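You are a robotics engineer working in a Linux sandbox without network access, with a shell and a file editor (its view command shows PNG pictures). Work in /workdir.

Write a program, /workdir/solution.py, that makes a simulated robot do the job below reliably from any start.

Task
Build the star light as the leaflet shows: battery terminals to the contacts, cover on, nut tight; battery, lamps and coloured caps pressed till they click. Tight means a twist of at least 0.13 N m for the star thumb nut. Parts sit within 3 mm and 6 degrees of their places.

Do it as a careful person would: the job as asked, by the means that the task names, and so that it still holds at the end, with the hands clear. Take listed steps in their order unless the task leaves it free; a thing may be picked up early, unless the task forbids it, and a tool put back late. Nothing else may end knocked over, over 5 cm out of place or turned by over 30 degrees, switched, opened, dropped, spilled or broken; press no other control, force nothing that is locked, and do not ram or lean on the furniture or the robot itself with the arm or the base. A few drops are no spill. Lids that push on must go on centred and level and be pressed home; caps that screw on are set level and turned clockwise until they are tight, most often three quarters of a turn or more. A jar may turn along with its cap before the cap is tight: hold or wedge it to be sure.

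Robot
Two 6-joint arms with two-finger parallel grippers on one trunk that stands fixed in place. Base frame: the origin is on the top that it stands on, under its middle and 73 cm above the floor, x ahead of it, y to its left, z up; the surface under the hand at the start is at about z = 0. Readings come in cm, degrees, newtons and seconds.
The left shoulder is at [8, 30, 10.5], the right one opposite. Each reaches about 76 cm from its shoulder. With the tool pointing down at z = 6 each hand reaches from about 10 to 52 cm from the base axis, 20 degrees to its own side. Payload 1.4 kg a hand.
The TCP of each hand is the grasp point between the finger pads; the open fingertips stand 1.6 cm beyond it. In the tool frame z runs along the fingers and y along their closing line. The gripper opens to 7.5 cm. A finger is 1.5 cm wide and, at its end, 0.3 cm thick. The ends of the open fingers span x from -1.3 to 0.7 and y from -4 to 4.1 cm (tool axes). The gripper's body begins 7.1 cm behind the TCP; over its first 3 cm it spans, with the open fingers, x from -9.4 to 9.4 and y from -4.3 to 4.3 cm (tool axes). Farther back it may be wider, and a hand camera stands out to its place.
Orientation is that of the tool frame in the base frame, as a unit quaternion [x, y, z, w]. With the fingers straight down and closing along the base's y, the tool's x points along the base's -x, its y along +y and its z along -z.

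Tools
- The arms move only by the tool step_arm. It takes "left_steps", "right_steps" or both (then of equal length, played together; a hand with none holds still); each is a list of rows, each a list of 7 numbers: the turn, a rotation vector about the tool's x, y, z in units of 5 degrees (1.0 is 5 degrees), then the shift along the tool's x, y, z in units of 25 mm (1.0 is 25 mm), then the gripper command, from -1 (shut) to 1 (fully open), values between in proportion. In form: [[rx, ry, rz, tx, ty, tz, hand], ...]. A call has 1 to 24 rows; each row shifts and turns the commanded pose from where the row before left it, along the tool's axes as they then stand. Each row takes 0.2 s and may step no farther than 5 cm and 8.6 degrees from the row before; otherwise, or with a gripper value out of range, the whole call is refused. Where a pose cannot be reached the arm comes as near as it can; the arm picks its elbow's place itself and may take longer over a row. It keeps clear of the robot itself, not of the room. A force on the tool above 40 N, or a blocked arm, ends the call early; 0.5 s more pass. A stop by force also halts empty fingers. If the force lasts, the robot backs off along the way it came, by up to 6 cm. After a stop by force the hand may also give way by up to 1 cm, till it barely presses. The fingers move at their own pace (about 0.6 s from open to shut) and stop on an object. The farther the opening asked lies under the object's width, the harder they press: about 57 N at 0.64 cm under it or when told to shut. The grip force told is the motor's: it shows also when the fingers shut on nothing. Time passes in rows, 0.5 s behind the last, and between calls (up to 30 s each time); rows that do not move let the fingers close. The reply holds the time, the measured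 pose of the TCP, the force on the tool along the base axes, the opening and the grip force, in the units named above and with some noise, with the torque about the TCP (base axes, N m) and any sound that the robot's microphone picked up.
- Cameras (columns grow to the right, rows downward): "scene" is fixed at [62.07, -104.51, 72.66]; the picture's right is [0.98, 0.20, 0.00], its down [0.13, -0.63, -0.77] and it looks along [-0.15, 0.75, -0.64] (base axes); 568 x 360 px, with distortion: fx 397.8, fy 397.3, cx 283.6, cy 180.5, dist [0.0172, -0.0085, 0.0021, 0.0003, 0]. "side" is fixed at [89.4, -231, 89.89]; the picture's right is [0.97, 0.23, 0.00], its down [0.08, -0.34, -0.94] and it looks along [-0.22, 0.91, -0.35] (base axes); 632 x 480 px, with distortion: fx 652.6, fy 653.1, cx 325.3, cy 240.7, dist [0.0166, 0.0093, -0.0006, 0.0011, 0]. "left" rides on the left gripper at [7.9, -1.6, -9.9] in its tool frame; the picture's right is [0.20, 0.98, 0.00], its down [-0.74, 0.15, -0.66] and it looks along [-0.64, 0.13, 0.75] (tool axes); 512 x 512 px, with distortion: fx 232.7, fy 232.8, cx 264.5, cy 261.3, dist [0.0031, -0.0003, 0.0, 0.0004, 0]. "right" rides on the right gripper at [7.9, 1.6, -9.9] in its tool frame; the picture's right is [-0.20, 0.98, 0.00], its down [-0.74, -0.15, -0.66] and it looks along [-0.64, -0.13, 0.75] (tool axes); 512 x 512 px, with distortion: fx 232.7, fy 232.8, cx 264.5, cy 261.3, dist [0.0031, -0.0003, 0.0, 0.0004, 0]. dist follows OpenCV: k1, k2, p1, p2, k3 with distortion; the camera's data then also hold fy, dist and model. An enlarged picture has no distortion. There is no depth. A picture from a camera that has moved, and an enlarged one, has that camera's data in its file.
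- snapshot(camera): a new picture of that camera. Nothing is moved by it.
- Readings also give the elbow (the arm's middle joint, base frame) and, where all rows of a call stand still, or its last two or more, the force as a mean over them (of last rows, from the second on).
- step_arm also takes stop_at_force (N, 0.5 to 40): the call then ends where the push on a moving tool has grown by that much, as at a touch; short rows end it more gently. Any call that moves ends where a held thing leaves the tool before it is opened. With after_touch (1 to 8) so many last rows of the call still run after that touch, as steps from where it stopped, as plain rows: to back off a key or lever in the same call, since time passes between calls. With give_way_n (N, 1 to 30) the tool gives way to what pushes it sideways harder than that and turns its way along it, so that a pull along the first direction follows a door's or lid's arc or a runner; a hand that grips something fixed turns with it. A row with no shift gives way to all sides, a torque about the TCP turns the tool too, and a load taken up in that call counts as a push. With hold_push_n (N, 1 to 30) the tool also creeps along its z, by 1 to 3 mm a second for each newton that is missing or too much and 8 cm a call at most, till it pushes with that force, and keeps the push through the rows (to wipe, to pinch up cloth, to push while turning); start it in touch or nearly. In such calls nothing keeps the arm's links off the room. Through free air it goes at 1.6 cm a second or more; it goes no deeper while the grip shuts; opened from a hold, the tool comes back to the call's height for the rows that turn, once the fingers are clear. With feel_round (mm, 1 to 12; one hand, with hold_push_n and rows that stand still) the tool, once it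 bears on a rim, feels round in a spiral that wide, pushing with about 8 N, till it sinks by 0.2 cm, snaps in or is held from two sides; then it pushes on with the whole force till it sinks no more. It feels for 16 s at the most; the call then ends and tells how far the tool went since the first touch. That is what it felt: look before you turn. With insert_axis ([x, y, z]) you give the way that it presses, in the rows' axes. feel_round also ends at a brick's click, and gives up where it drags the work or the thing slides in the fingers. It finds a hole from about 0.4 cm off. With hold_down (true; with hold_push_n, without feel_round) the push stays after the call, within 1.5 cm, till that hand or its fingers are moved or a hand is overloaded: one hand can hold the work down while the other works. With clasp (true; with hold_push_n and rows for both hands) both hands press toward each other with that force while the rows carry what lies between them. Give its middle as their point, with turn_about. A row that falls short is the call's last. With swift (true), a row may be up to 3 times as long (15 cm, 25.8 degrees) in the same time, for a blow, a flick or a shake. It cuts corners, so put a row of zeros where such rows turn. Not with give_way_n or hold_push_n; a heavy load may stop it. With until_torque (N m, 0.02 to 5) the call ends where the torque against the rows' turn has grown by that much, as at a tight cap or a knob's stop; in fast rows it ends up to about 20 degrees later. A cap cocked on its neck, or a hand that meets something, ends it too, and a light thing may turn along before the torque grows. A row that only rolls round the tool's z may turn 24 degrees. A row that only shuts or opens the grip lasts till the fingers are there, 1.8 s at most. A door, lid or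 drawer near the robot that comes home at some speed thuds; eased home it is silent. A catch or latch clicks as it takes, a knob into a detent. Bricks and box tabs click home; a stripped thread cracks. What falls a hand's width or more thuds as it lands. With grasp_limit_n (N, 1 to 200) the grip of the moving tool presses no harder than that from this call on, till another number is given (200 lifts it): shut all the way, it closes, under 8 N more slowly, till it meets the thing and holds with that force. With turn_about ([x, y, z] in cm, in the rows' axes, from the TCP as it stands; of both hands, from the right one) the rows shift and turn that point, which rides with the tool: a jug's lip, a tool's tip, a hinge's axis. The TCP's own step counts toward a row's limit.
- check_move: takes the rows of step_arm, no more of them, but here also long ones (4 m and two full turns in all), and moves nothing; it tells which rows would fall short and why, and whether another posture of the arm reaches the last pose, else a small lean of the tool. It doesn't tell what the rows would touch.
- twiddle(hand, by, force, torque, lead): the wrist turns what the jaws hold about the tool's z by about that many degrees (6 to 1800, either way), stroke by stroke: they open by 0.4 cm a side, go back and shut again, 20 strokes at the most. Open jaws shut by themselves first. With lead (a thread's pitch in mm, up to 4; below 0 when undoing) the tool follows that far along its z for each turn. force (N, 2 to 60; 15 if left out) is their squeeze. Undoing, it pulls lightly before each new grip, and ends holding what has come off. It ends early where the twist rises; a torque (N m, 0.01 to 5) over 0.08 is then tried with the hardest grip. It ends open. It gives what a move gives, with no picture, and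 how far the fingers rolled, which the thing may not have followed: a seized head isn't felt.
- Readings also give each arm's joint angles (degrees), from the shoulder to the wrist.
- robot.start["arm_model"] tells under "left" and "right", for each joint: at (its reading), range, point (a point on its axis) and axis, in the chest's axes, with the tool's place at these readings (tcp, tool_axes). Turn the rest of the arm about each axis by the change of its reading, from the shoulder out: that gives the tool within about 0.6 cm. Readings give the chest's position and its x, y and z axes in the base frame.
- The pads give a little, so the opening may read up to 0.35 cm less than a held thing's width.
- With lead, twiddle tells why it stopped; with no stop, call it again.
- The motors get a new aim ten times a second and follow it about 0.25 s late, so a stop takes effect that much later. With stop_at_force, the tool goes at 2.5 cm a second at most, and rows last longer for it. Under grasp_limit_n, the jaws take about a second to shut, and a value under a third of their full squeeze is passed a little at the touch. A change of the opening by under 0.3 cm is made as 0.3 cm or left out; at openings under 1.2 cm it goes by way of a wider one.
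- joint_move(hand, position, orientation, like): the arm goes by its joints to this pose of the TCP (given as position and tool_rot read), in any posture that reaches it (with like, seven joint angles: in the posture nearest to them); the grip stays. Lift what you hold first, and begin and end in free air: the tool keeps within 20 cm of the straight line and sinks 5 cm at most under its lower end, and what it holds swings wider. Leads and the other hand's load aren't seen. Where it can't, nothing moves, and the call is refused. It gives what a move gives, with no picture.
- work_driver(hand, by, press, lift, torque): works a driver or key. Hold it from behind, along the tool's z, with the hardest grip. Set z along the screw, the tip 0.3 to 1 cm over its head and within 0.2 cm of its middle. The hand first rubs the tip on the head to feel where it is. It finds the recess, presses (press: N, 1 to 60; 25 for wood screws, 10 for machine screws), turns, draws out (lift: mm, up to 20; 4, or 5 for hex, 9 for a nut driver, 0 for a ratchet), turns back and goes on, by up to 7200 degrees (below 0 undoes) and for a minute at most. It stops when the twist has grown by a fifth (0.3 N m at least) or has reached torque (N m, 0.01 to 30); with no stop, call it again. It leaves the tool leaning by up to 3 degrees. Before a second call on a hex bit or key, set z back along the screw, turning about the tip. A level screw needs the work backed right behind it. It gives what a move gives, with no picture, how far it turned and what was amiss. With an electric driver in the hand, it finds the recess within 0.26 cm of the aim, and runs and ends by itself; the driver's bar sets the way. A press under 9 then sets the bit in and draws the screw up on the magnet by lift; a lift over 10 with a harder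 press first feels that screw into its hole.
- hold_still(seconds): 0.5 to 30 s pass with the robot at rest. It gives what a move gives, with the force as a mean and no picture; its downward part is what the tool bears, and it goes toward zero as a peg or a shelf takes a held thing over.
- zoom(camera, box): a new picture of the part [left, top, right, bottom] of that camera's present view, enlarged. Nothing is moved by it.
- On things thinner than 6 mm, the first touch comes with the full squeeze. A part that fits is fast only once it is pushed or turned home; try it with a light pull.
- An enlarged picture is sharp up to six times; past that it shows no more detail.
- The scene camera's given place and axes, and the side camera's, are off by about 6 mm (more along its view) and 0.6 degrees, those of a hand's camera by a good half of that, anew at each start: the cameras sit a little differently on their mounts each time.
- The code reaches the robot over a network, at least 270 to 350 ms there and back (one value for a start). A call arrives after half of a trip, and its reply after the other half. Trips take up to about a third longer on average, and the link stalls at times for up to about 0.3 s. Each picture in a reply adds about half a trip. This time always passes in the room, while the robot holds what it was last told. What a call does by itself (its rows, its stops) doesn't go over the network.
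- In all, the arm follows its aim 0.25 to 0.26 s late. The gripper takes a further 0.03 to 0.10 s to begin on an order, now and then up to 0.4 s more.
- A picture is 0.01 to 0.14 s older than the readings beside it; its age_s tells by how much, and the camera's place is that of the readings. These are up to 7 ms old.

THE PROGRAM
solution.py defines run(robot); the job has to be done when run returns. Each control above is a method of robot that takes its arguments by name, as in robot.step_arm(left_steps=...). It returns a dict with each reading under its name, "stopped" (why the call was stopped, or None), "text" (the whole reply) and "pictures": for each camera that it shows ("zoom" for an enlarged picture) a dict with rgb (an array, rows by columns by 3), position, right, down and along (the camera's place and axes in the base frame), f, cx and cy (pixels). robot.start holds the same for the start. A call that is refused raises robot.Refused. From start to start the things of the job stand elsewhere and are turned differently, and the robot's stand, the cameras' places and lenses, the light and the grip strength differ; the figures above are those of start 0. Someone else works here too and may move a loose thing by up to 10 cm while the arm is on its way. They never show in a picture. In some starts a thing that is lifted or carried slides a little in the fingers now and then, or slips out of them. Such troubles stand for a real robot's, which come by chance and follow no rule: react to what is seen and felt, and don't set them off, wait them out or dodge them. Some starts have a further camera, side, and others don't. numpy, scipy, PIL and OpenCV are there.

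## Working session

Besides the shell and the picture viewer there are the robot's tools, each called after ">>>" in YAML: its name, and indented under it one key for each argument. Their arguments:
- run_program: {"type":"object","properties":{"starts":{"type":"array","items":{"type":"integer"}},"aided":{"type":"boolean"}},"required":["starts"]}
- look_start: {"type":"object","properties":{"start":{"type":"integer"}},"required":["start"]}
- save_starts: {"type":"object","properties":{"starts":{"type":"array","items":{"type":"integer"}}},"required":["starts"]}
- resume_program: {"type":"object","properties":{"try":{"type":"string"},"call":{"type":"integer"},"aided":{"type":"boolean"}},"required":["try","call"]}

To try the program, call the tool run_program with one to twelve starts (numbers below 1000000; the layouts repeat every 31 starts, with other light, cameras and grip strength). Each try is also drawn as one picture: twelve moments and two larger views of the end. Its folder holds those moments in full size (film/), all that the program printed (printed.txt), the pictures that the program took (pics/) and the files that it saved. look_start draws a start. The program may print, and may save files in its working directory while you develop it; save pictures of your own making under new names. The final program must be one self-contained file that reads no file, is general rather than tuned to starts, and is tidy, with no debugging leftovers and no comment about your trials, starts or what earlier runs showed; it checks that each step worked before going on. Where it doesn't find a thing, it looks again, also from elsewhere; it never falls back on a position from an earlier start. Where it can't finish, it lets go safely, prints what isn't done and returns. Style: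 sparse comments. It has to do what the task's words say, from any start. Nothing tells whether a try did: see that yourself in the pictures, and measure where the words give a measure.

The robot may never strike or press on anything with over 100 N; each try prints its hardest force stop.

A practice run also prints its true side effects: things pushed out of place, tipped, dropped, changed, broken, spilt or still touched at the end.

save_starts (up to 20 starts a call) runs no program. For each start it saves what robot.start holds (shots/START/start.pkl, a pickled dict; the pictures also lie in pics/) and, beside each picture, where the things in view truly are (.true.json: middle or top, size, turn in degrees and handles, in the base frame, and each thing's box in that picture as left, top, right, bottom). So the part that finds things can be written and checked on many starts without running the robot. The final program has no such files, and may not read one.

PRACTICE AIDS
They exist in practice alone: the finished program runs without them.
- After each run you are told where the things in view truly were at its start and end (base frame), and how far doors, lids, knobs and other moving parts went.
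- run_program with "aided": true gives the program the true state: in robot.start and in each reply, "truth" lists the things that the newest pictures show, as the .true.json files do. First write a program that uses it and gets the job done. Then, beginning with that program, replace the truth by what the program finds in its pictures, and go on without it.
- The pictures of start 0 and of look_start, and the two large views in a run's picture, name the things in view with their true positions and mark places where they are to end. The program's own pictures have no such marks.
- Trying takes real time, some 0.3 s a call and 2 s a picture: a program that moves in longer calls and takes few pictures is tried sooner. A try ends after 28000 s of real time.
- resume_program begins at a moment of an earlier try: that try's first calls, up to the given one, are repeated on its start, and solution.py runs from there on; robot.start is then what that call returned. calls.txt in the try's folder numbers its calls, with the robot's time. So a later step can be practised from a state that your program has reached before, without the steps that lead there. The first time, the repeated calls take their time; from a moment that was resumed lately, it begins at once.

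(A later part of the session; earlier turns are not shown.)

```bash
cd /workdir; ./L 046_start233 "" 200 | grep -v "lower\|  dip \|CHECKP\|fingers" | head -70; cd dev; python3 t76.py ../runs/046_start233/d0052_confirm.pkl ../runs/046_start233/d0069_confirm.pkl ../runs/046_start247/d0062_confirm.pkl ../runs/046_start247/d0085_confirm.pkl
```

```text
[47 111s] CHOOSE battery [12.22]
[51 135s] cand nut [-22.73 -4.21 1.59] nut 0.34 0
[52 135s] confirm battery 0.48 0.41 [-0.13 -0.27 0. 0.32 -0.02 -0.23] [-25.29 -5.97 1.75] [-0. 0.01 -1. ]
[52 135s] plan battery 12.1 open 4.21 width 2.61 False tool z [ 0. -0. -1.] y [ 0.54 -0.84 0. ] [-0.13 -0.27 0. 0.61 -0.03 -0.42]
[56 145s] at grip [-0.05 0.06 -0.01] [-0.89 0.17 0.28] [-0.2 -0.6 2.7]
[57 147s] closed 2.5 2.61 33.9 [-0.06 0.12 -0.11]
[58 148s] set down battery 39.1 [-19. -5. 1.76] [ 0. 0. -1.] [ 0. 0. -1.] [ 0. 0. -1.]
[63 166s] CHOOSE battery [14.84]
[67 170s] confirm lamp 0.54 0.55 [-0.06 -0.26 -0.29 -0.55 -0.01 0.01] [-22.48 21.04 0.83] [-1. 0. -0.01]
[68 170s] cand nut [-15.87 -4.9 1.59] nut 0.32 0
[69 170s] confirm battery 0.44 0.51 [ 0.05 -0.03 0.01 0.41 -0.03 0.61] [-18.95 -4.97 1.75] [-0. -0.01 -1. ]
[69 170s] plan battery 15.1 open 4.21 width 2.61 False tool z [-0. 0.02 -1. ] y [-0.01 -1. -0.02] [ 0.04 0.01 0.03 1.13 -0.13 0.76]
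[76 186s] at grip [ 0.06 -0.22 0.09] [-0.5 0.09 0.21] [0.5 2.5 0. ]
[77 188s] closed 2.5 2.61 33.3 [ 0.07 -0.05 0.07]
[78 189s] set down battery 39.0 [-19. -5. 1.76] [ 0. 0. -1.] [ 0. -0. -1.] [-0. 0. -1.]
[83 208s] CHOOSE battery [17.83]
[87 211s] confirm lamp 0.54 0.56 [-0.03 0.16 0.21 -0.7 0.03 0. ] [-22.71 20.95 0.81] [-1. 0. -0.01]
[88 211s] cand nut [-16.03 -4.88 1.59] nut 0.33 0
[89 211s] confirm battery 0.5 0.42 [-0.11 -0.05 0.01 0.38 -0.03 0.72] [-19.11 -4.95 1.76] [-0. -0.01 -1. ]
[89 211s] plan battery 18.1 open 4.21 width 2.61 False tool z [-0. 0.02 -1. ] y [-0.01 -1. -0.02] [-0.12 -0.01 0.02 1.03 -0.11 0.85]
[94 225s] at grip [-0.01 -0.04 0.1 ] [-0.29 0.03 -0.46] [ 0. -1.2 1.8]
[95 227s] closed 2.5 2.61 31.1 [-0. 0.01 -0.03]
[96 228s] set down battery 39.0 [-19. -5. 1.76] [ 0. 0. -1.] [-0. -0. -1.] [ 0. 0. -1.]
[101 246s] CHOOSE battery [20.84]
[105 249s] confirm lamp 0.53 0.55 [-0.03 -0.13 -0.16 -0.04 0. 0.01] [-22.54 21.03 0.81] [-1. 0. -0.]
[106 249s] cand nut [-15.74 -5.05 1.59] nut 0.32 0
[107 249s] confirm battery 0.43 0.51 [ 0.15 0.08 0.01 0.38 -0.04 0.35] [-18.85 -5.08 1.75] [-0. -0.01 -1. ]
[107 249s] plan battery 21.2 open 4.21 width 2.61 False tool z [-0. 0.02 -1. ] y [-0.01 -1. -0.02] [ 0.16 0.13 0.03 1.12 -0.14 0.48]
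[111 262s] at grip [-0.02 -0.01 -0.05] [-0.03 0. -0.24] [-0.1 -0.2 2. ]
[112 263s] closed 2.5 2.61 33.9 [-0.01 0.04 -0.13]
[113 265s] set down battery 39.0 [-19. -5. 1.76] [ 0. 0. -1.] [-0. 0. -1.] [ 0. 0. -1.]
[118 282s] CHOOSE battery [23.83]
[122 285s] confirm lamp 0.53 0.54 [ 0. 0.05 0.06 -0.29 0.03 0. ] [-22.61 21.01 0.77] [-1. 0. -0.]
[123 285s] cand nut [-15.87 -5.13 1.59] nut 0.33 0
[124 285s] confirm battery 0.53 0.52 [ 0.06 0.18 0.01 0.37 -0.04 0.48] [-18.94 -5.18 1.75] [-0. -0.01 -1. ]
[124 285s] plan battery 24.3 open 4.21 width 2.61 False tool z [-0. 0.02 -1. ] y [-0.01 -1. -0.02] [ 0.05 0.23 0.03 1.06 -0.14 0.57]
[129 299s] at grip [ 0.02 -0.09 0.09] [-0.32 0.04 -0.43] [ 0.3 -0.4 2.3]
[130 301s] closed 2.51 2.61 30.9 [-0.01 -0.01 -0.02]
[131 302s] set down battery 39.0 [-19. -5. 1.76] [ 0. 0. -1.] [ 0. -0. -1.] [ 0. 0. -1.]
[136 320s] CHOOSE battery [26.83]
[140 324s] confirm lamp 0.53 0.55 [ 0.02 0.03 0.05 -0.39 0.05 0.01] [-22.67 20.99 0.76] [-1. 0. -0.]
[141 324s] cand nut [-15.9 -5.11 1.59] nut 0.33 0
[142 324s] confirm battery 0.53 0.51 [ 0.03 0.2 0.01 0.36 -0.05 -0.24] [-18.97 -5.2 1.75] [-0. -0.01 -1. ]
[142 324s] plan battery 27.1 open 4.21 width 2.61 False tool z [-0. 0.01 -1. ] y [ 0.01 -1. -0.01] [ 0.02 0.22 0.03 0.41 -0.12 -0.81]
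[147 338s] at grip [0.02 0.04 0.09] [-0.15 0.09 0.33] [ 0.2 -0.7 1.6]
[148 340s] closed 2.51 2.61 31.3 [ 0.01 0.05 -0.04]
[149 341s] set down battery 39.0 [-19. -5. 1.76] [ 0. 0. -1.] [ 0. 0. -1.] [-0. 0. -1.]
[154 360s] CHOOSE battery [29.83]
[158 363s] confirm lamp 0.53 0.54 [-0.01 -0.05 -0.08 -0.03 0. 0. ] [-22.59 21.01 0.79] [-1. 0. -0.]
[159 363s] cand nut [-15.93 -4.92 1.59] nut 0.33 0
[160 363s] confirm battery 0.51 0.51 [-0.01 0.06 0.01 0.39 -0.04 -0.58] [-19.01 -5.06 1.76] [-0. -0.01 -1. ]
[160 363s] plan battery 30.2 open 4.21 width 2.61 False tool z [-0. 0.02 -1. ] y [ 0.01 -1. -0.02] [-0.02 0.11 0.02 1.1 -0.15 -0.77]
[164 376s] at grip [ 0.08 0.03 -0. ] [-0.16 -0.04 0.65] [-1.2 0.7 1.5]
[165 378s] closed 2.5 2.61 33.8 [ 0.01 0.13 -0.07]
[166 379s] set down battery 39.0 [-19. -5. 1.76] [ 0. 0. -1.] [ 0. -0. -1.] [-0. 0. -1.]
[171 398s] CHOOSE battery [32.83]
[175 401s] confirm lamp 0.54 0.56 [-0.03 -0.06 -0.09 -0.06 -0.01 0.01] [-22.48 21.05 0.8 ] [-1. 0. 0.]
[176 401s] cand nut [-15.89 -4.9 1.59] nut 0.32 0
[177 401s] confirm battery 0.41 0.5 [ 0. 0. 0.02 0.7 -0.15 -0.3 ] [-19. -5. 1.75] [-0. -0.01 -1. ]
[177 401s] plan battery 33.3 open 4.21 width 2.61 False tool z [-0. 0.02 -1. ] y [ 0. -1. -0.02] [ 0. 0.06 0.03 1.4 -0.26 -0.24]
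[181 414s] at grip [-0.05 0.07 -0. ] [-0.31 0.13 0.12] [ 0. -0.6 1.6]
[182 415s] closed 2.5 2.61 32.4 [-0.05 0.16 -0.14]
[183 417s] set down battery 39.0 [-19. -5. 1.76] [ 0. 0. -1.] [ 0. -0. -1.] [ 0. 0. -1.]
[188 435s] CHOOSE battery [35.83]
[192 438s] confirm lamp 0.52 0.55 [-0. 0.08 0.13 -0.44 0.04 -0. ] [-22.62 21. 0.78] [-1. 0. 0.]
[193 438s] cand nut [-15.92 -5.15 1.59] nut 0.33 0
[194 438s] confirm battery 0.55 0.54 [ 0. 0.21 0.01 0.06 -0.04 -0.18] [-19. -5.21 1.75] [-0. -0. -1.]
[194 438s] plan battery 36.2 open 4.21 width 2.61 False tool z [-0. 0.01 -1. ] y [-0. -1. -0.01] [-0.01 0.26 0.02 0.76 -0.13 0.24]
[198 451s] at grip [-0. -0.04 0.03] [-1.21 0.18 0.01] [-0.3 -0.7 2.7]
[199 453s] closed 2.5 2.61 30.9 [-0.05 0.05 -0.1 ]
terrain 0.8999999761581421 None
(3, 0, 30) 0.51 0.4 [-25.3   -5.96   1.76] [-0.  0. -1.]
(3, 0, 210) 0.44 0.31 [-24.71  -5.6    1.76] [-0.  0. -1.]
(3, 0, 240) 0.44 0.31 [-24.71  -5.6    1.76] [-0.  0. -1.]
(3, 0, 150) 0.43 0.41 [-24.77  -4.79   1.76] [-0.  0. -1.]
(3, 0, 180) 0.41 0.28 [-24.97  -5.74   1.76] [-0.  0. -1.]
(3, 0, 120) 0.4 0.39 [-25.    -4.93   1.76] [-0.  0. -1.]
cands [(<core.Kind object at 0x7feedbdd4f50>, array([-24.26,  -5.35,   2.29]))]
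terrain 0.8999999761581421 None
(3, 0, 0) 0.53 0.44 [-18.94  -4.97   1.76] [-0.  0. -1.]
(3, 0, 330) 0.53 0.43 [-18.94  -4.96   1.76] [-0.  0. -1.]
(3, 0, 30) 0.53 0.43 [-18.94  -4.97   1.76] [ 0.  0. -1.]
(3, 0, 180) 0.45 0.34 [-18.25  -4.99   1.76] [-0. -0. -1.]
(3, 0, 150) 0.41 0.3 [-18.55  -4.97   1.76] [-0.  0. -1.]
(3, 0, 270) 0.4 0.34 [-17.85  -3.87   1.76] [ 0.  0. -1.]
cands [(<core.Kind object at 0x7feedbdd4f50>, array([-17.73,  -5.  ,   2.29]))]
terrain 0.8999999761581421 None
(3, 0, 0) 0.54 0.49 [-25.04   2.58   1.76] [-0. -0. -1.]
(3, 0, 330) 0.54 0.49 [-25.04   2.59   1.76] [ 0. -0. -1.]
(0, 0, 330) 0.41 0.42 [-25.05   2.59   1.76] [-0.  0.  1.]
(2, 0, 0) 0.41 0.4 [-24.99   3.     2.21] [0.1 1.  0. ]
(0, 0, 0) 0.41 0.42 [-25.05   2.59   1.76] [0. 0. 1.]
(0, 0, 30) 0.37 0.35 [-25.04   2.61   1.76] [0. 0. 1.]
cands [(<core.Kind object at 0x7feedbdd4f50>, array([-23.57,   2.48,   2.29])), (<core.Kind object at 0x7feedbdd4f50>, array([-31.41,  -0.02,   2.29]))]
terrain 0.8999999761581421 None
(3, 0, 300) 0.54 0.48 [-18.75  -5.14   1.76] [-0.  0. -1.]
(3, 0, 330) 0.51 0.45 [-18.75  -5.14   1.76] [ 0.  0. -1.]
(3, 0, 0) 0.51 0.45 [-18.75  -5.15   1.76] [ 0.  0. -1.]
(3, 0, 270) 0.4 0.39 [-17.34  -4.51   1.75] [ 0.  0. -1.]
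(3, 0, 90) 0.37 0.45 [-17.48  -4.87   1.75] [ 0.  0. -1.]
(0, 0, 0) 0.35 0.39 [-18.76  -5.16   1.75] [ 0. -0.  1.]
cands [(<core.Kind object at 0x7feedbdd4f50>, array([-17.28,  -5.74,   2.29]))]
```

```bash
cd /workdir; ./L 046_start237 "" 220 | grep -v "lower\|  dip \|CHECKP\|fingers \[" | grep -n "" | sed -n '1,75p' | cut -c1-220
```

```text
1:[43 111s] CHOOSE battery [8.82]
2:[47 124s] confirm battery 0.84 0.84 [-0.3 0.13 -0.21 -0.36 0.62 1.65] [-34.77 4.86 1.38] [0.3 0.04 0.95]
3:[47 124s] plan battery 8.1 open 4.21 width 2.61 True tool z [ 0.29 0.04 -0.96] y [-0.2 -0.97 -0.1 ] [-0.7 -0.1 0.51 2.81 12.87 -1.12]
4:[52 132s] at grip [-0.04 -0.06 -0.17] [-0.77 0.8 -0.12] [0.2 1.1 0.7]
5:[53 134s] closed 2.52 2.61 30.8 [-0.02 0.1 -0.13]
6:[54 135s] bring battery [2.36] [ 0.01 -0. -1. ]
7:[58 141s] in hand battery 0.63 0.65 [ 0.01 -0.04 0.03 0.26 -0.11 -0.1 ] at [ 0.05 -0.04 1.65]
8:[60 141s] sight 0.69 887 [ 0.19 -0.06 -0.09 -0.21 0.05 -0.14]
9:[64 147s] dip [-0.02 -0.08 0. ] 0.4
10:[65 148s] dip [-0.1 -0.01 -0. ] 0.39
11:[66 150s] dip [ 0.07 0.1 -0. ] 0.45
12:[67 151s] dip [ 0.04 0.12 -0. ] 0.48
13:[68 152s] dip [-0.08 -0.1 -0. ] 0.3
14:[69 153s] dip [-0.01 -0.08 0. ] 0.34
15:[71 156s] dipped [-0. 0.26 0.19] 0.19 [-4.6 -1.6 -0.4]
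16:[72 158s] sunk [0.09 0.2 0.09] 0.28 [-0.2 1.4 7. ]
17:[73 160s] press 10 [-0.64 0.05 4.8 ] [-1.5 2. 10.4] 2.54
18:[74 163s] press 17 [-0.69 -0.03 4.56] [-1.3 2.6 18.1] 2.52
19:[75 165s] press 24 [-0.69 -0.05 4.46] [-4.6 1.6 23.3] 2.52
20:[76 166s] pecked (0.13, 0) [ 0.16 0.08 -0.13] -0.13
21:[81 170s] sight 0.64 937 [ 0.13 -0.07 -0.09 -0.19 0.11 -0.29]
22:[81 170s] sits battery 0.78 0.77 [ 0.2 0.08 -0.22 0.69 -2.8 1.46]
23:[81 170s] TROUBLE the battery is not home
24:[87 178s] sight 0.58 958 [-0.01 0.02 -0.16 -0.34 0.1 -0.05]
25:[87 178s] sits battery 0.63 0.49 [ 0.2 0.09 -0.02 -0.99 -1.74 2.77]
26:[91 185s] press 10 [-0.86 -0.02 5.65] [-3.8 -0.6 8.6] 0.0
27:[92 187s] press 17 [-0.86 -0.06 5.57] [-5.7 0.7 17.4] 0.0
28:[93 189s] press 24 [-0.88 -0.19 5.36] [-2.5 3.5 25.3] 0.0
29:[94 191s] press 30 [-0.95 -0.28 4.91] [-6.4 2.4 29.2] 0.0
30:[95 193s] press 30 [-0.94 -0.29 4.9 ] [-5. 2.8 30.2] 0.0
31:[96 194s] pressed [ 0.12 -0.07 0.04]
32:[101 198s] sight 0.58 947 [ 0.14 -0.07 -0.11 -0.28 0.1 -0.15]
33:[101 198s] sits battery 0.62 0.48 [ 0.2 0.08 -0.06 -1.56 -2. 2.59]
34:[101 198s] TROUBLE the battery is not home
35:[107 206s] sight 0.65 996 [ 0.17 -0.04 -0.13 -0.28 0.06 -0.26]
36:[107 206s] sits battery 0.61 0.46 [ 0.23 0.11 -0.03 -0.12 -2.89 2.17]
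37:[111 213s] press 10 [-0.68 0.04 5.68] [-3.3 1.3 9.9] 0.0
38:[112 215s] press 17 [-0.72 0.02 5.58] [-2.9 1.7 15.7] 0.0
39:[113 217s] press 24 [-0.74 -0.11 5.42] [-3.9 2.7 24.8] 0.0
40:[114 219s] press 30 [-0.76 -0.23 4.94] [-3.9 4.8 30.3] 0.0
41:[115 221s] press 30 [-0.74 -0.22 4.93] [-5.8 4.1 29.3] 0.0
42:[116 222s] pressed [0.1 0.07 0.02]
43:[116 222s] TROUBLE the battery did not click
44:[118 226s] CHOOSE battery [1.47]
45:[122 232s] confirm battery 0.68 0.7 [ 0.27 0.07 0.1 -1.58 -2.85 0.42] [-0.5 0.03 3.46] [ 0.05 -0.03 1. ]
46:[122 232s] plan battery 0.9 open 4.21 width 2.61 True tool z [ 0.08 -0.01 -1. ] y [-0.01 1. -0.01] [-0.23 0.07 0.02 0.62 -4.42 -1.07]
47:[126 243s] at grip [0.07 0.03 0.11] [-0.19 -0.63 0.26] [1.7 0.2 1.6]
48:[127 244s] closed 2.52 2.61 31.1 [0.17 0.11 0.08]
49:[128 246s] bring battery [0.02] [ 0.01 -0. -1. ]
50:[132 250s] in hand battery 0.64 0.61 [-0.25 0.01 -0. 0.02 -1.46 -0.09] at [-0.03 0.01 1.68]
51:[134 250s] sight 0.76 779 [-0.04 0.13 -0.13 -0.21 0.27 0.13]
52:[138 256s] dip [-0.05 -0.02 0. ] 0.43
53:[139 257s] dip [-0.03 -0.03 0. ] 0.44
54:[140 259s] STOP step_arm stopped in row 5 (right hand): the force on the tool changed by as much as was asked; the commanded pose now lies on the row's line, as far along as the tool got
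55:[140 259s] dipped [-0.17 0.15 0.93] 0.98 [0.9 0.2 1.7]
56:[141 261s] sunk [-0.12 0.14 0.78] 0.88 [-0.3 -0.8 3.5]
57:[141 261s] pecked (0.13, 0) [0.01 0.14 0.78] 0.88
58:[143 264s] dip [-0.04 0.1 -0. ] 0.26
59:[144 265s] dip [-0. 0.02 -0. ] 0.2
60:[145 267s] dipped [ 0.02 -0.16 0.22] 0.27 [1.7 0.4 1.8]
61:[146 269s] sunk [ 0.09 -0.18 -0.15] 0.01 [-4.4 -1.9 5.9]
62:[147 271s] press 10 [-0.75 0.12 4.69] [-0.9 -0.8 9.7] 2.52
63:[148 273s] SOUND heard snap
64:[148 273s] press 17 [-0.78 0.1 4.51] [ 1.9 -0.7 16.5] 2.52
65:[149 274s] pecked (0.13, 0.13) [ 0.1 -0.06 -0.22] -0.22
66:[154 278s] sight 0.68 819 [-0.06 -0. -0.05 -0.31 0.28 -0.04]
67:[154 278s] sits battery 0.66 0.54 [ 0.11 -0.02 -0.24 -1.61 0.82 -0.77]
68:[154 278s] CHOOSE cover [3.95]
69:[158 286s] confirm lamp 0.35 0.48 [-0.18 -0.13 -0.05 -1.91 0.1 15.93] [-38.32 -12.37 0.83] [-0.96 0.28 0.08]
70:[159 286s] confirm cover 0.9 0.9 [ 0.1 0.07 -0.02 -0.09 0.06 0.21] [-26.07 -4.1 2. ] [-0. -0. 1.]
71:[159 286s] plan cover 3.0 open 5.6 width 4.0 True tool z [-0.01 -0. -1. ] y [-0.4 -0.92 0.01] [ 0.11 -0.08 0.05 -0.25 -0.26 -0.26]
72:[163 297s] at grip [-0.02 0.04 0.03] [-0.09 0.47 0.47] [0.2 0.6 2.3]
73:[164 299s] closed 3.92 4.0 21.0 [-0.05 0.08 -0.11]
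74:[165 300s] bring cover [2.8] [ 0. 0. -1.]
75:[169 306s] in hand cover 0.66 0.68 [-0. 0.01 0.06 -0.13 -0.06 -0.27] at [0.04 0.01 1.23]
```

```bash
cd /workdir; grep -n -i "stop\|TROUBLE" runs/046_start231/log.txt | cut -c1-250 | head -20; grep -n "TROUBLE" runs/046_start237/log.txt | head -30; cat src/e_arm.py
```

```text
77:[108 232s]    STOP step_arm stopped in row 3 (right hand): it sank and bears again, or is held from two sides; the commanded pose is now the measured one
103:[138 277s]    STOP step_arm stopped in row 1 (right hand): the force on the tool changed by as much as was asked; the commanded pose now lies on the row's line, as far along as the tool got
136:[251 518s]    STOP step_arm stopped in row 20 (right hand): the torque grew by the amount asked; the commanded pose is now the measured one
192:[324 645s]    STOP step_arm stopped in row 1 (right hand): the force on the tool changed by as much as was asked; the commanded pose now lies on the row's line, as far along as the tool got
359:[543 1033s]    STOP step_arm stopped in row 2 (right hand): the force on the tool changed by as much as was asked; the commanded pose now lies on the row's line, as far along as the tool got
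475:[687 1272s]    STOP step_arm stopped in row 4 (right hand): the held thing left the tool; the commanded pose is now the measured one
478:[690 1281s] TROUBLE the red cap slipped out
513:[736 1376s]    STOP step_arm stopped in row 3 (right hand): it sank and bears again, or is held from two sides; the commanded pose is now the measured one
582:[822 1522s]    STOP step_arm stopped in row 2 (right hand): the force on the tool passed its limit at 40 N (the readings are from after the stop); the commanded pose is now the measured one
584:[823 1524s]    STOP step_arm stopped in row 1 (right hand): the force on the tool changed by as much as was asked; the commanded pose now lies on the row's line, as far along as the tool got
55:[81 170s] TROUBLE the battery is not home
69:[101 198s] TROUBLE the battery is not home
81:[116 222s] TROUBLE the battery did not click
314:[478 875s] TROUBLE the lamp is not home
441:[644 1155s] TROUBLE the fingers did not get down to the lamp
443:[646 1158s] TROUBLE no grip on the lamp
448:[652 1169s] TROUBLE no grip on the lamp
453:[657 1185s] TROUBLE no grip on the lamp
458:[662 1200s] TROUBLE no grip on the lamp
463:[667 1214s] TROUBLE no grip on the lamp
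468:[672 1229s] TROUBLE no grip on the lamp
473:[677 1242s] TROUBLE no grip on the lamp
478:[682 1255s] TROUBLE no grip on the lamp
483:[687 1270s] TROUBLE no grip on the lamp
488:[692 1284s] TROUBLE no grip on the lamp
493:[697 1300s] TROUBLE no grip on the lamp
498:[702 1314s] TROUBLE no grip on the lamp
503:[707 1328s] TROUBLE no grip on the lamp
508:[712 1341s] TROUBLE no grip on the lamp
# --------------------------------------------------------------------- arm

FULL_OPEN, GIVE = 7.5, 0.027
PADS, TIPS = 1.1 * Z, 1.6 * Z
CORNERS = np.vstack([grid((-9.5, -4.4, 0.7), (-4.4, 0, 4.4), (-7,)).T, (8.5, 1.6, -10.5)])
FINGER = np.vstack([skin(piece, spacing) for piece, spacing in zip(finger_points(1, 0), (1.2, 2.5))])


class Trouble(Exception):
    """A step did not go as planned."""


class Arm:
    """One arm. Its poses and joint angles are the true ones, in the kit's frame, as far as calibrated."""

    def __init__(self, robot, side):
        self.robot, self.side, self.reply = robot, side, robot.start
        self.base = np.array([6, 30 if side == "left" else -30, 10.5])
        self.told_mount = inv(self.told) @ camera_pose(robot.start["pictures"][side])
        self.kit, self.mount, self.flex = np.eye(4), self.told_mount, np.zeros((2, 6))
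        self.opening, self.heard, self.gain, self.at_rest = self.width, "", np.ones(3), False

    def reading(self, name):
        return np.array(self.reply[f"{self.side}_{name}"], float)

    @property
    def told(self):
        return pose(Rotation.from_quat(self.reading("tool_rot")).as_matrix(), self.reading("position"))

    @property
    def width(self):
        return float(self.reading("grip_width"))

    @property
    def q(self):
        return bent(inverse(self.base, self.told, stretch=True), self.flex)

    @property
    def T(self):
        return self.tool(self.q)

    def motor_joints(self, q):
        guess = 2 * q - bent(q, self.flex)
        return guess + q - bent(guess, self.flex)

    def tool(self, q):
        return inv(self.kit) @ forward(self.base, q)[0]

    def links(self, q):
        return apply(inv(self.kit), forward(self.base, q)[1])

    def joints(self, T, stretch=False):
        return inverse(self.base, self.kit @ T, stretch)

    def leeway(self, q):
        """Degrees to the nearest joint's end; nearness to the robot's mast or the arm's own foot counts alike."""
        T, links = forward(self.base, q)
        hand = np.maximum(np.abs(apply(T, CORNERS) - self.base) - (0, 0, 8), 0)
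        room = np.minimum(norm(links[..., 1:, :2]).min(-1) - 9.7, norm(hand).min(-1) - 7.7)
        return np.minimum(leeway(2 * q - bent(q, self.flex)), 4 * np.nan_to_num(room))

    def admits(self, q, gap):
        """The robot keeps the fingers, by the motors' readings, off a box round its foot and a disc round its mast."""
        fingers = on_fingers(forward(self.base, self.motor_joints(q))[0], FINGER, gap)
        foot = np.abs(fingers - self.base * (1, 1, 0)) - (3.6, 10, 6.1)
        disc = np.stack([norm(fingers[..., :2]) - 4.5, np.abs(fingers[..., 2] - 2.8) - 0.8], -1)
        return np.min([norm(np.maximum(beyond, 0)).min(-1) for beyond in (foot, disc)], 0) > 1.15

    def line(self, A, B):
        return self.joints(blend(A, B, np.linspace(0, 1, int(norm(B[:3, 3] - A[:3, 3]) / 0.5) + 3)), True)

    def raised(self, T, height, up=Z):
        """Postures from a pose upwards, the tool leaning outwards as far as the joints need it."""
        across = rot(Z, self.joints(T, True)[0] - heading(self.kit[:3, 0])) @ Y
        heights = np.linspace(0, height, int(height / 0.5) + 2)
        q = self.joints(pose(rot(across, -np.arange(50.0)) @ T[:3, :3], T[:3, 3] + heights[:, None, None] * up), True)
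        slack = np.minimum(self.leeway(q), min(self.leeway(q[0, 0]), 0.5) - 0.05)
        return q[np.arange(len(q)), slack.round(2).argmax(1)]

    def call(self, control, **arguments):
        try:
            reply = getattr(self.robot, control)(**arguments)
        except self.robot.Refused as refusal:
            raise Trouble(f"{control} was refused: {refusal}") from refusal
        self.heard += str(reply.get("heard", ""))
        return reply

    def send(self, steps, **options):
        """Plays steps (shift and turn in the tool's axes); returns why they were stopped, if they were."""
        grip = float(np.clip(2 * self.opening / FULL_OPEN - 1, -1, 1))
        rows = [[*map(float, np.r_[step[3:] / 5, step[:3] / 2.5]), grip] for step in np.asarray(steps, float)]
        for first in range(0, len(rows), 24):
            self.reply = self.call("step_arm", **{f"{self.side}_steps": rows[first:first + 24]}, **options)
            self.at_rest = False
            if stopped := self.reply.get("stopped"):
                return stopped
        return None

    def rest(self):
        """Waits for the wrist, which creeps on after a move, and reads the pose anew."""
        if not self.at_rest:
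            self.reply, self.at_rest = self.call("hold_still", seconds=0.5), True

    def follow(self, path, speed=4.4, **options):
        """Follows a path of joint angles from where the arm is, easing in and out; speed in cm a row."""
        path = self.motor_joints(np.vstack([self.q, path]))
        poses = forward(self.base, path)[0]
        steps = untwist(inv(poses[:-1]) @ poses[1:])
        time = np.r_[0, np.cumsum(np.maximum(norm(steps[:, :3]) / speed, norm(steps[:, 3:]) / 7.8) + 1e-6)]
        n = int(np.ceil(time[-1] + min(time[-1], 1.7)))
        pace = np.minimum(np.minimum(np.arange(1, n + 1), np.arange(n, 0, -1)) / 2.5, 1)
        marks = np.r_[0, np.cumsum(pace)] / pace.sum() * time[-1]
        poses = forward(self.base, np.array([np.interp(marks, time, a) for a in path.T]).T)[0]
        return self.send(untwist(inv(poses[:-1]) @ poses[1:]), **options)

    def go(self, T, speed=2.0, **options):
        return self.follow(self.line(self.T, T)[1:], speed, **options)

    def aim(self, T, point, **options):
        """Takes a point of the tool to where it is at the pose T; a turn within the wrist's play is left out."""
        now = self.T
        if norm(untwist(inv(now) @ T)[3:]) < 1.3:
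            T = pose(now[:3, :3], apply(T, point) - now[:3, :3] @ point)
        return self.go(T, **options)

    def dip(self, T, point, depth, **options):
        """Takes a point of the tool down through its place at the pose T and `depth` beyond.

        The wrist, whose joints have the most play, stays at rest, and the way down is made by the shoulder alone.
        """
        goal, joint = apply(T, point), np.eye(6)

        def swung(height):
            q = self.q + np.outer(np.linspace(-3, 3, 121), joint[1])
            return q[np.abs(apply(self.tool(q), point)[:, 2] - height).argmin()]

        self.rest()
        for _ in range(6):
            miss = (apply(self.tool(swung(goal[2])), point) - goal) * (1, 1, 0)
            log('  dip', miss, self.miss(T, point)[2].round(2))  #DBG
            if norm(miss) < 0.045:
                break
            per_degree = apply(self.tool(self.q + joint[:3]), point) - apply(self.T, point)
            if stopped := self.follow(self.q - np.linalg.solve(per_degree.T, miss) @ joint[:3], 0.12, **options):
                return stopped
        return self.follow(swung(goal[2] - depth), 0.3, **options)

    def miss(self, T, point):
        return apply(self.T, point) - apply(T, point)

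    def set_opening(self, opening, **options):
        self.opening = opening
        return self.send(np.zeros((1, 6)), **options)

    def push(self, force, rows=6, slide=(0, 0, 0), **options):
        """Presses straight down, however the tool is tilted."""
        step, down = np.r_[slide @ self.T[:3, :3] / rows, 0, 0, 0], [float(c) for c in -self.T[2, :3]]
        return self.send([step] * rows, hold_push_n=force, insert_axis=down, **options)

    def height_over(self, T, point):
        """How far a point of the tool stands above its place at the pose T, allowing for the arm's give."""
        return self.miss(T, point)[2] + GIVE * max(self.reading("ft_force")[2], 0)

    def view(self, picture):
        """Pictures are placed by the tool's reading, so that seeing and moving share their errors."""
        view = View(picture, self.gain)
        view.T, view.hand = self.T @ self.mount, [Body(hand_solids(self.width), self.T)]
        return view

    def snapshot(self):
        self.rest()
        return self.view(self.call("snapshot", camera=self.side)["pictures"][self.side])

    def zoom(self, point, span):
        """An enlarged picture of about `span` cm round a point."""
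        self.rest()
        whole = self.robot.start["pictures"][self.side]
        local = apply(inv(self.T @ self.mount), point)
        size, depth = np.array(whole["rgb"].shape[1::-1]), max(local[2], 1.0)
        half = np.clip(whole["f"] * span / depth / 2, size.min() / 12, size.min() / 2)
        middle = np.clip(local[:2] / depth * whole["f"] + (whole["cx"], whole["cy"]), half, size - half)
        corners = [int(c) for c in np.r_[middle - half, middle - half] + np.array([0, 0, 2, 2]) * int(half)]
        return self.view(self.call("zoom", camera=self.side, box=corners)["pictures"]["zoom"])


class Calibration:
    """Finds the joints' offsets and sag, the camera's mount and the kit's pose from pictures of kit and fingers."""

    SAG = np.array([0, 0.01, 0.011, 0.036, 0.04, 0])
    SPREAD = np.r_[1.5, 1, 1.5, 2.5, 2.5, 2, SAG / 2 + 1e-4, [0.5] * 3, [0.4] * 3, 3, 3, 0.5, 0.6, 0.6, 3]
    NOISE = np.array([0.06] * 3 + [0.13] * 3)

    def __init__(self, arm, kit):
        self.arm, self.sights, self.tips, self.mat, self.x = arm, [], [], [], np.zeros(24)
        self.first = arm.kit = pose(rot(Z, heading(kit[:3, 0])), (*kit[:2, 3], 0))

    def add(self, view, others=()):
        """Learns from a picture if it shows enough of the kit, and corrects that picture's pose."""
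        if len(self.sights) < 3:
            sigma, reaches = [1, 1, 1, 3, 3, 3], (60, 40, 24, 12, 6, 4, 3)
        else:
            sigma, reaches = [0.25] * 3 + [0.5] * 3, (12, 6, 4, 3)
        fit = Fit(KIT, [view], list(others), sigma, view.T, reaches)
        if fit.support < 0.45 or fit.count < 120:
            return False
        cover = np.linalg.inv(fit.information + 1e-3 * np.eye(6)) + np.diag(self.NOISE ** 2)
        told = inverse(self.arm.base, self.arm.told, stretch=True)
        self.sights.append((told, inv(fit.T) @ view.T, np.linalg.cholesky(np.linalg.inv(cover))))
        view.move(inv(fit.T))
        self.add_fingers(view)
        self.x = least_squares(self.errors, self.x, loss="soft_l1", f_scale=2).x
        self.arm.flex, self.arm.mount, self.arm.kit = self.unpack(self.x)
        if len(self.sights) <= 6:
            self.mat.extend(mat_colours(view) / self.arm.gain)
            self.arm.gain = MAT / np.median(self.mat, axis=0) if len(self.mat) > 50 else self.arm.gain
        return True

    def add_fingers(self, view):
        fingers, bare = Body(fingertip_solids(self.arm.width), view.hand[0].T), copy.copy(view)
        bare.hand = []
        fit = Fit(fingers, [bare], [KIT], [0.4] * 3 + [1e-3] * 3, view.T, (12, 6, 4, 3), step=2)
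        log('fingers', round(fit.support, 2), fit.count, apply(inv(view.T) @ fit.T, TIPS))  #DBG
        if fit.support > 0.4:
            self.tips.append(unit(apply(inv(view.T) @ fit.T, TIPS)))

    def unpack(self, x):
        x = x * self.SPREAD
        return (x[:6], self.SAG + x[6:12]), self.arm.told_mount @ twist(x[12:18]), self.first @ twist(x[18:])

    def errors(self, x):
        flex, mount, kit = self.unpack(x)
        told, seen, weights = (np.array(column) for column in zip(*self.sights))
        errors = untwist(inv(forward(self.arm.base, bent(told, flex))[0] @ mount) @ kit @ seen)
        tips = (unit(apply(inv(mount), TIPS)) - np.median(self.tips, axis=0)) / (0.002, 0.005, 1) if self.tips else []
        return np.r_[np.einsum("ni,nij->nj", errors, weights).ravel(), tips, x]
```

```bash
cd /workdir; sed -n '425,462p' runs/046_start237/log.txt | cut -c1-240; echo; sed -n '560,592p' runs/046_start231/log.txt | cut -c1-200; ls runs/046_start237 | tr '\n' ' ' | cut -c1-3000; cat src/d_space.py
```

```text
[627 1123s] sits lamp 0.77 0.82 [ 0.01  0.04  0.12 -0.09 -0.66  0.33]
[628 1126s]   lower 2.2 [-0.09 -0.14  2.28] [0.39 0.91 0.43] [1.  0.  1.1]
[629 1127s]   lower 1.1 [-0.    0.09  1.09] [0.37 0.79 0.44] [-0.7  0.2  2.3]
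[630 1128s]   lower 0.5 [-0.07  0.01  0.46] [0.5  0.87 0.43] [ 0.2 -0.2  2. ]
[631 1129s]   at grip [0.04 0.07 0.03] [0.36 0.79 0.55] [-0.7  0.2  1.9]
[632 1130s]   closed 1.42 1.57 31.2 [ 0.14  0.03 -0.08]
[633 1133s]    SOUND heard snap
[633 1133s]   press 10 [-5.09 -6.89  5.28] [-2.5 -2.3  9. ] 1.42
[639 1138s] sight 0.85 867 [ 0.1   0.09 -0.07 -0.18 -0.02 -0.07]
[639 1138s] sits lamp 0.8 0.87 [-0.01  0.01  0.05 -0.11 -0.54 -0.16]
[639 1138s] CHECKPOINT ['lamp']
[639 1138s] CHOOSE lamp [26.04]
[643 1145s] confirm lamp 0.41 0.41 [ 0.13  0.23  0.   -1.42  0.52 -0.  ] [-38.56 -12.46   0.8 ] [-0.96  0.28  0.07]
[643 1145s] plan lamp 26.0 open 4.42 width 2.82 False tool z [-0.34 -0.41 -0.85] y [-0.78  0.63  0.  ] [0.13 0.15 0.22 0.   0.   0.  ]
[644 1155s]    STOP step_arm stopped in row 4 (right hand): the arm was blocked (arm near the robot's body); the commanded pose is now the measured one
[644 1155s]   at grip [ 0.07 -0.39  3.84] [0.99 0.02 0.01] [ 0.9  0.  -2.5]
[644 1155s] TROUBLE the fingers did not get down to the lamp
[646 1158s] CHOOSE lamp [inf]
[646 1158s] TROUBLE no grip on the lamp
[651 1169s] survey [ 73.04  -6.77  93.3   78.65  89.44 103.57] ['lamp']
[652 1169s] cand lamp [-38.5  -12.07   1.67] lamp 0.6 1
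[652 1169s] CHECKPOINT ['lamp']
[652 1169s] CHOOSE lamp [inf]
[652 1169s] TROUBLE no grip on the lamp
[656 1185s] survey [ 73.04  -6.77  93.3   78.65  89.44 103.57] ['lamp']
[657 1185s] cand lamp [-38.35 -12.11   1.67] lamp 0.58 1
[657 1185s] CHECKPOINT ['lamp']
[657 1185s] CHOOSE lamp [inf]
[657 1185s] TROUBLE no grip on the lamp
[661 1200s] survey [ 73.04  -6.77  93.3   78.65  89.44 103.57] ['lamp']
[662 1200s] cand lamp [-38.34 -12.14   1.67] lamp 0.59 1
[662 1200s] CHECKPOINT ['lamp']
[662 1200s] CHOOSE lamp [inf]
[662 1200s] TROUBLE no grip on the lamp
[666 1214s] survey [ 73.04  -6.77  93.3   78.65  89.44 103.57] ['lamp']
[667 1214s] cand lamp [-38.39 -12.1    1.67] lamp 0.58 1
[667 1214s] CHECKPOINT ['lamp']
[667 1214s] CHOOSE lamp [inf]

[795 1481s]   sink 0.8 [ 0.09 -0.08  0.95] 0.97 [-4.4 -2.   0.7]
[796 1482s]   sink 0.5 [-0.   -0.    0.52] 0.6 [-0.7  0.2  2.7]
[797 1484s]   dipped [-0.04 -0.01  0.08] 0.13 [-0.4 -0.1  1.9]
[798 1486s]   sunk [0.05 0.13 0.04] 0.19 [-7.2 -2.   5.2]
[800 1488s] CHECKPOINT ['pink cap']
[804 1492s] sight 0.89 331 [-0.    0.11 -0.12 -0.25 -0.05  0.04]
[804 1492s] sits red cap 0.83 0.75 [-0.01  0.02  0.17 -1.88  1.28 -1.07]
[805 1495s]   lower 1.3 [-0.12 -0.44  0.95] [0.69 1.26 0.3 ] [7.6 3.2 2.4]
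[806 1496s]   lower 0.5 [0.09 0.11 0.59] [ 0.28 -0.    0.44] [3.5 1.  1.1]
[807 1497s]   lower+ [-0.02  0.1   0.43] [ 0.06 -0.05  0.47]
[808 1498s]   lower+ [0.02 0.07 0.43] [ 0.11 -0.29  0.44]
[809 1499s]   lower+ [ 0.01 -0.08  0.54] [ 0.08 -0.16  0.47]
[810 1501s]   press 10 [-0.18  8.48  8.5 ] [ 1.8  1.8 10.7] 0.0
[811 1503s]   press 17 [-0.23  8.47  8.32] [-4.2 -2.6 16.2] 0.0
[812 1505s]    SOUND heard snap
[812 1505s]   press 24 [-0.24  8.46  8.11] [-4.1 -1.8 24.3] 0.0
[813 1506s]   pressed [-0.07 -0.17 -0.01]
[818 1510s] sight 0.88 328 [ 0.03  0.1  -0.12 -0.31  0.03  0.04]
[818 1510s] sits red cap 0.78 0.68 [-0.   -0.    0.05 -1.24  1.05  0.2 ]
[818 1510s] CHECKPOINT ['pink cap']
[818 1510s] CHOOSE green cap [25.6]
[821 1519s] confirm green cap 0.62 0.45 [ 0.28 -0.3  -0.82  0.52  0.02 -0.01] [43.6   8.78  1.61] [-1.    0.    0.01]
[822 1522s]    STOP step_arm stopped in row 2 (right hand): the force on the tool passed its limit at 40 N (the readings are from after the stop); the commanded pose is now the measured one
[822 1522s]   over [0.3  0.23 0.42] [ 7.  -0.5  0.5] [ -9.79  81.12  24.28   5.67  80.59 -90.84] 3
[823 1524s]    STOP step_arm stopped in row 1 (right hand): the force on the tool changed by as much as was asked; the commanded pose now lies on the row's line, as far along as the tool got
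[823 1524s]   over [ 0.03  0.03 -0.83] [ 7.4 -1.  -0.8] [ -9.78  81.53  24.16   7.49  80.63 -90.26] 3
[824 1526s]   touch [ 0.32  0.27 -1.14] [-7.5  1.3  2.8] [ -9.75  82.44  25.     3.68  80.63 -90.43]
[825 1529s]   drawn [-4.   -1.4  -4.63] [ 7.9 -1.8 -1.5] [ -8.63  67.64  63.   -18.94  81.41 -90.49]
[826 1531s] CHECKPOINT ['pink cap']
[829 1534s] survey [  6.3   34.96  80.86  23.28 114.8  -94.15] ['green cap']
[830 1534s] cand green cap [41.59  7.27  2.37] green cap 0.51 1
[830 1534s] CHECKPOINT ['pink cap']
[830 1534s] CHOOSE green cap [22.32]
calls.pkl calls.txt cp128.pkl cp154.pkl cp165.pkl cp182.pkl cp192.pkl cp329.pkl cp347.pkl cp357.pkl cp377.pkl cp387.pkl cp407.pkl cp429.pkl cp43.pkl cp441.pkl cp455.pkl cp495.pkl cp515.pkl cp526.pkl cp54.pkl cp546.pkl cp569.pkl cp591.pkl cp603.pkl cp623.pkl cp639.pkl cp652.pkl cp657.pkl cp662.pkl cp667.pkl cp672.pkl cp677.pkl cp682.pkl cp687.pkl cp692.pkl cp697.pkl cp702.pkl cp707.pkl cp712.pkl d0025_found.jpg d0025_found.pkl d0026_found.jpg d0026_found.pkl d0027_found.jpg d0027_found.pkl d0028_found.jpg d0028_found.pkl d0029_found.jpg d0029_found.pkl d0030_found.jpg d0030_found.pkl d0031_found.jpg d0031_found.pkl d0032_found.jpg d0032_found.pkl d0036_found.jpg d0036_found.pkl d0037_found.jpg d0037_found.pkl d0038_found.jpg d0038_found.pkl d0039_found.jpg d0039_found.pkl d0043_found.jpg d0043_found.pkl d0047_confirm.jpg d0047_confirm.pkl d0058_hand.jpg d0058_hand.pkl d0060_sight.jpg d0060_sight.pkl d0081_sight.jpg d0081_sight.pkl d0081_sits.jpg d0081_sits.pkl d0087_sight.jpg d0087_sight.pkl d0087_sits.jpg d0087_sits.pkl d0101_sight.jpg d0101_sight.pkl d0101_sits.jpg d0101_sits.pkl d0107_sight.jpg d0107_sight.pkl d0107_sits.jpg d0107_sits.pkl d0122_confirm.jpg d0122_confirm.pkl d0132_hand.jpg d0132_hand.pkl d0134_sight.jpg d0134_sight.pkl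 d0154_sight.jpg d0154_sight.pkl d0154_sits.jpg d0154_sits.pkl d0158_confirm.jpg d0158_confirm.pkl d0159_confirm.jpg d0159_confirm.pkl d0169_hand.jpg d0169_hand.pkl d0171_sight.jpg d0171_sight.pkl d0182_sight.jpg d0182_sight.pkl d0182_sits.jpg d0182_sits.pkl d0186_confirm.jpg d0186_confirm.pkl d0196_hand.jpg d0196_hand.pkl d0198_sight.jpg d0198_sight.pkl d0219_sight.jpg d0219_sight.pkl d0230_sight.jpg d0230_sight.pkl d0241_sight.jpg d0241_sight.pkl d0252_sight.jpg d0252_sight.pkl d0263_sight.jpg d0263_sight.pkl d0274_sight.jpg d0274_sight.pkl d0285_sight.jpg d0285_sight.pkl d0296_sight.jpg d0296_sight.pkl d0307_sight.jpg d0307_sight.pkl d0318_sight.jpg d0318_sight.pkl d0329_sight.jpg d0329_sight.pkl d0329_sits.jpg d0329_sits.pkl d0333_confirm.jpg d0333_confirm.pkl d0351_confirm.jpg d0351_confirm.pkl d0361_hand.jpg d0361_hand.pkl d0363_sight.jpg d0363_sight.pkl d0381_sight.jpg d0381_sight.pkl d0381_sits.jpg d0381_sits.pkl d0391_hand.jpg d0391_hand.pkl d0393_sight.jpg d0393_sight.pkl d0407_sight.jpg d0407_sight.pkl d0407_sits.jpg d0407_sits.pkl d0411_confirm.jpg d0411_confirm.pkl d0434_confirm.jpg d0434_confirm.pkl d0445_hand.jpg d0445_hand.pkl d0447_sight.jpg d0447_sight.pkl d0459_sight.jpg d0459_sight.pkl d0459_sits.jpg d0459_sits.pkl d0478_sight.jpg d0478_sight.pkl d0478_sits.jpg d0478_sits.pkl d0484_sight.jpg d0484_sight.pkl d0484_sits.jpg d0484_sits.pkl d0495_sight.jpg d0495_sight.pkl d0495_sits.jpg d0495_sits.pkl d0499_confirm.jpg d0499_confirm.pkl d0520_confirm.jpg d0520_confirm.pkl d0530_hand.jpg d0530_hand.pkl d0532_sight.jpg d0532_sight.pkl d0550_sight.jpg d0550_sight.pkl d0550_sits.jpg d0550_sits.pkl d0569_sight.jpg d0569_sight.pkl d0569_sits.jpg d0569_sits.pkl d0573_confirm.jpg d0573_confirm.pkl d0596_co
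# -------------------------------------------------------------- free space

CELL, CORNER, CELLS = 0.2, np.array([-70.0, -70.0]), np.array([700, 600])
# Room kept free behind the board for the leaflet and the things that stand beside it.
KEEP_OUT = Body([Solid(np.vstack([box(-5, 45, 19.5, 50, 0, 0.1), box(-5, 45, 29.5, 50, 32, 32.1)]), None, False),
                 Solid(box(-34, -17, 25, 50, 0, 14.5), None, False),
                 Solid(box(-17, -4, 25.5, 50, 0, 9.5), None, False)])
# The robot's mast and the arms' feet, in the base frame.
STAND = Body([Solid(lathe([(4.7, 0), (4.7, 3.6)]), SLATE, False),
              Solid(np.vstack([lathe([(3.3, 0), (3.3, 9)]), lathe([(2.5, 45)], (-10, 0))]), BLACK, False)]
             + [Solid(piece + (6, y, 0), BLACK, False) for y in (30, -30)
                for piece in (box(-4, 4, -10.2, 10.2, 0, 1), lathe([(5, 0), (5, 16)]))])


def stamp(heights, body):
    back = inv(body.T)
    for solid in body.solids:
        corners = (apply(body.T, solid.points)[:, :2] - CORNER) / CELL
        low, high = (np.clip(c, 0, CELLS).astype(int) for c in (corners.min(0), corners.max(0) + 2))
        xs, ys = ((np.arange(low[k], high[k]) * CELL + CORNER[k]).astype(np.float32) for k in (0, 1))
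        top, bottom = (np.full((len(xs), len(ys)), v, np.float32) for v in (np.inf, -np.inf))
        for a, b, c, d in (solid.planes @ back).astype(np.float32):
            level = -(a * xs[:, None] + b * ys + d) / (c if abs(c) > 1e-4 else 1e-4)
            top, bottom = (top, np.maximum(bottom, level)) if c < -1e-4 else (np.minimum(top, level), bottom)
        patch = heights[low[0]:high[0], low[1]:high[1]]
        patch[:] = np.where(top >= bottom, np.maximum(patch, top), patch)
    return heights


def lookup(heights, points):
    cells = np.rint((np.nan_to_num(points[..., :2]) - CORNER) / CELL).astype(int)
    return heights[np.clip(cells[..., 0], 0, CELLS[0] - 1), np.clip(cells[..., 1], 0, CELLS[1] - 1)]


def skin(points, spacing):
    """Points spread over the convex hull of some corners, the corners among them."""
    corners = np.asarray(points, float)
    cloud = [corners]
    for a, b, c in corners[ConvexHull(corners).simplices]:
        n = int(max(norm(b - a), norm(c - a), norm(c - b)) / spacing * 2) + 1
        u, v = grid(range(n + 1), range(n + 1)) / n
        cloud.append((a + u[:, None] * (b - a) + v[:, None] * (c - a))[u + v <= 1.001])
    cloud = np.vstack(cloud)
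    first = np.unique(np.rint(cloud / spacing), axis=0, return_index=True)[1]
    return np.vstack([corners, cloud[first[first >= len(corners)]]])


BLADE, ROOT = (skin(piece, spacing) for piece, spacing in zip(finger_points(1, 0), (0.45, 1.4)))
HOUSING = np.vstack([skin(piece, 1.8) for piece in (
    box(-9.5, 0.7, -4.4, 4.4, -9, -6.9), lathe([(3.4, -18), (3.4, -9)], (-4.4, 0), 8),
    apply(pose(rot(Z, 11.5) @ rot(Y, -41), (7.9, 1.6, -9.9)), box(-1.1, 1.1, -1.1, 1.1, -2.1, 0.1)),
    [*box(7, 8, 1, 2, -11, -10), *box(-2, -1, 0.5, 1.5, -16, -14)])])


def on_fingers(T, points, gap):
    """Some points of each finger, for tool poses and openings."""
    half = (np.asarray(gap) / 2)[..., None, None] * T[..., None, :3, 1]
    return np.concatenate([apply(T, points) + half, apply(T, points * (1, -1, 1)) - half], -2)


class Space:
    """A height map of all that stands on the table; the hand has to stay above it."""

    def __init__(self, ground, bodies):
        self.heights, self.layers = ground.copy(), {}
        for body in bodies:
            stamp(self.heights, body)

    def room(self, points, margin):
        """The least height of each set of points over what lies within the margin of them."""
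        size = 2 * int(round(margin / CELL)) + 1
        if size not in self.layers:
            shape = cv2.MORPH_ELLIPSE if size < 20 else cv2.MORPH_RECT
            self.layers[size] = cv2.dilate(self.heights, cv2.getStructuringElement(shape, (size, size)))
        return (points[..., 2] - lookup(self.layers[size], points)).min(-1, initial=np.inf)

    def hand_rooms(self, T, width, opening, margin):
        """The room under the gripper's body and under its fingers, as they close from `opening` over a width."""
        body = np.minimum(self.room(apply(T, HOUSING), margin + 0.8),
                          self.room(on_fingers(T, ROOT, width + opening / 2), margin + 0.6 + opening / 4))
        gaps = {0, opening}
        return body - 0.2, np.min([self.room(on_fingers(T, BLADE, width + gap), margin) for gap in gaps], 0)

    def link_room(self, joints):
        share = np.linspace(0, 1, 6)[:, None]
        forearm = joints[..., :1, :] * (1 - share) + joints[..., 1:2, :] * share
        return self.room(np.concatenate([forearm, joints[..., 2:, :]], -2), 4.4) - 4.5
```

>>> save_starts:
  starts: [237,206,144,175,113]

```text
shots/237: start.pkl, pics/000_scene.true.json, pics/000_right.true.json, pics/000_left.true.json, pics/000_side.true.json
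shots/206: start.pkl, pics/000_scene.true.json, pics/000_right.true.json, pics/000_left.true.json, pics/000_side.true.json
shots/144: start.pkl, pics/000_scene.true.json, pics/000_right.true.json, pics/000_left.true.json, pics/000_side.true.json
shots/175: start.pkl, pics/000_scene.true.json, pics/000_right.true.json, pics/000_left.true.json, pics/000_side.true.json
shots/113: start.pkl, pics/000_scene.true.json, pics/000_right.true.json, pics/000_left.true.json, pics/000_side.true.json
```

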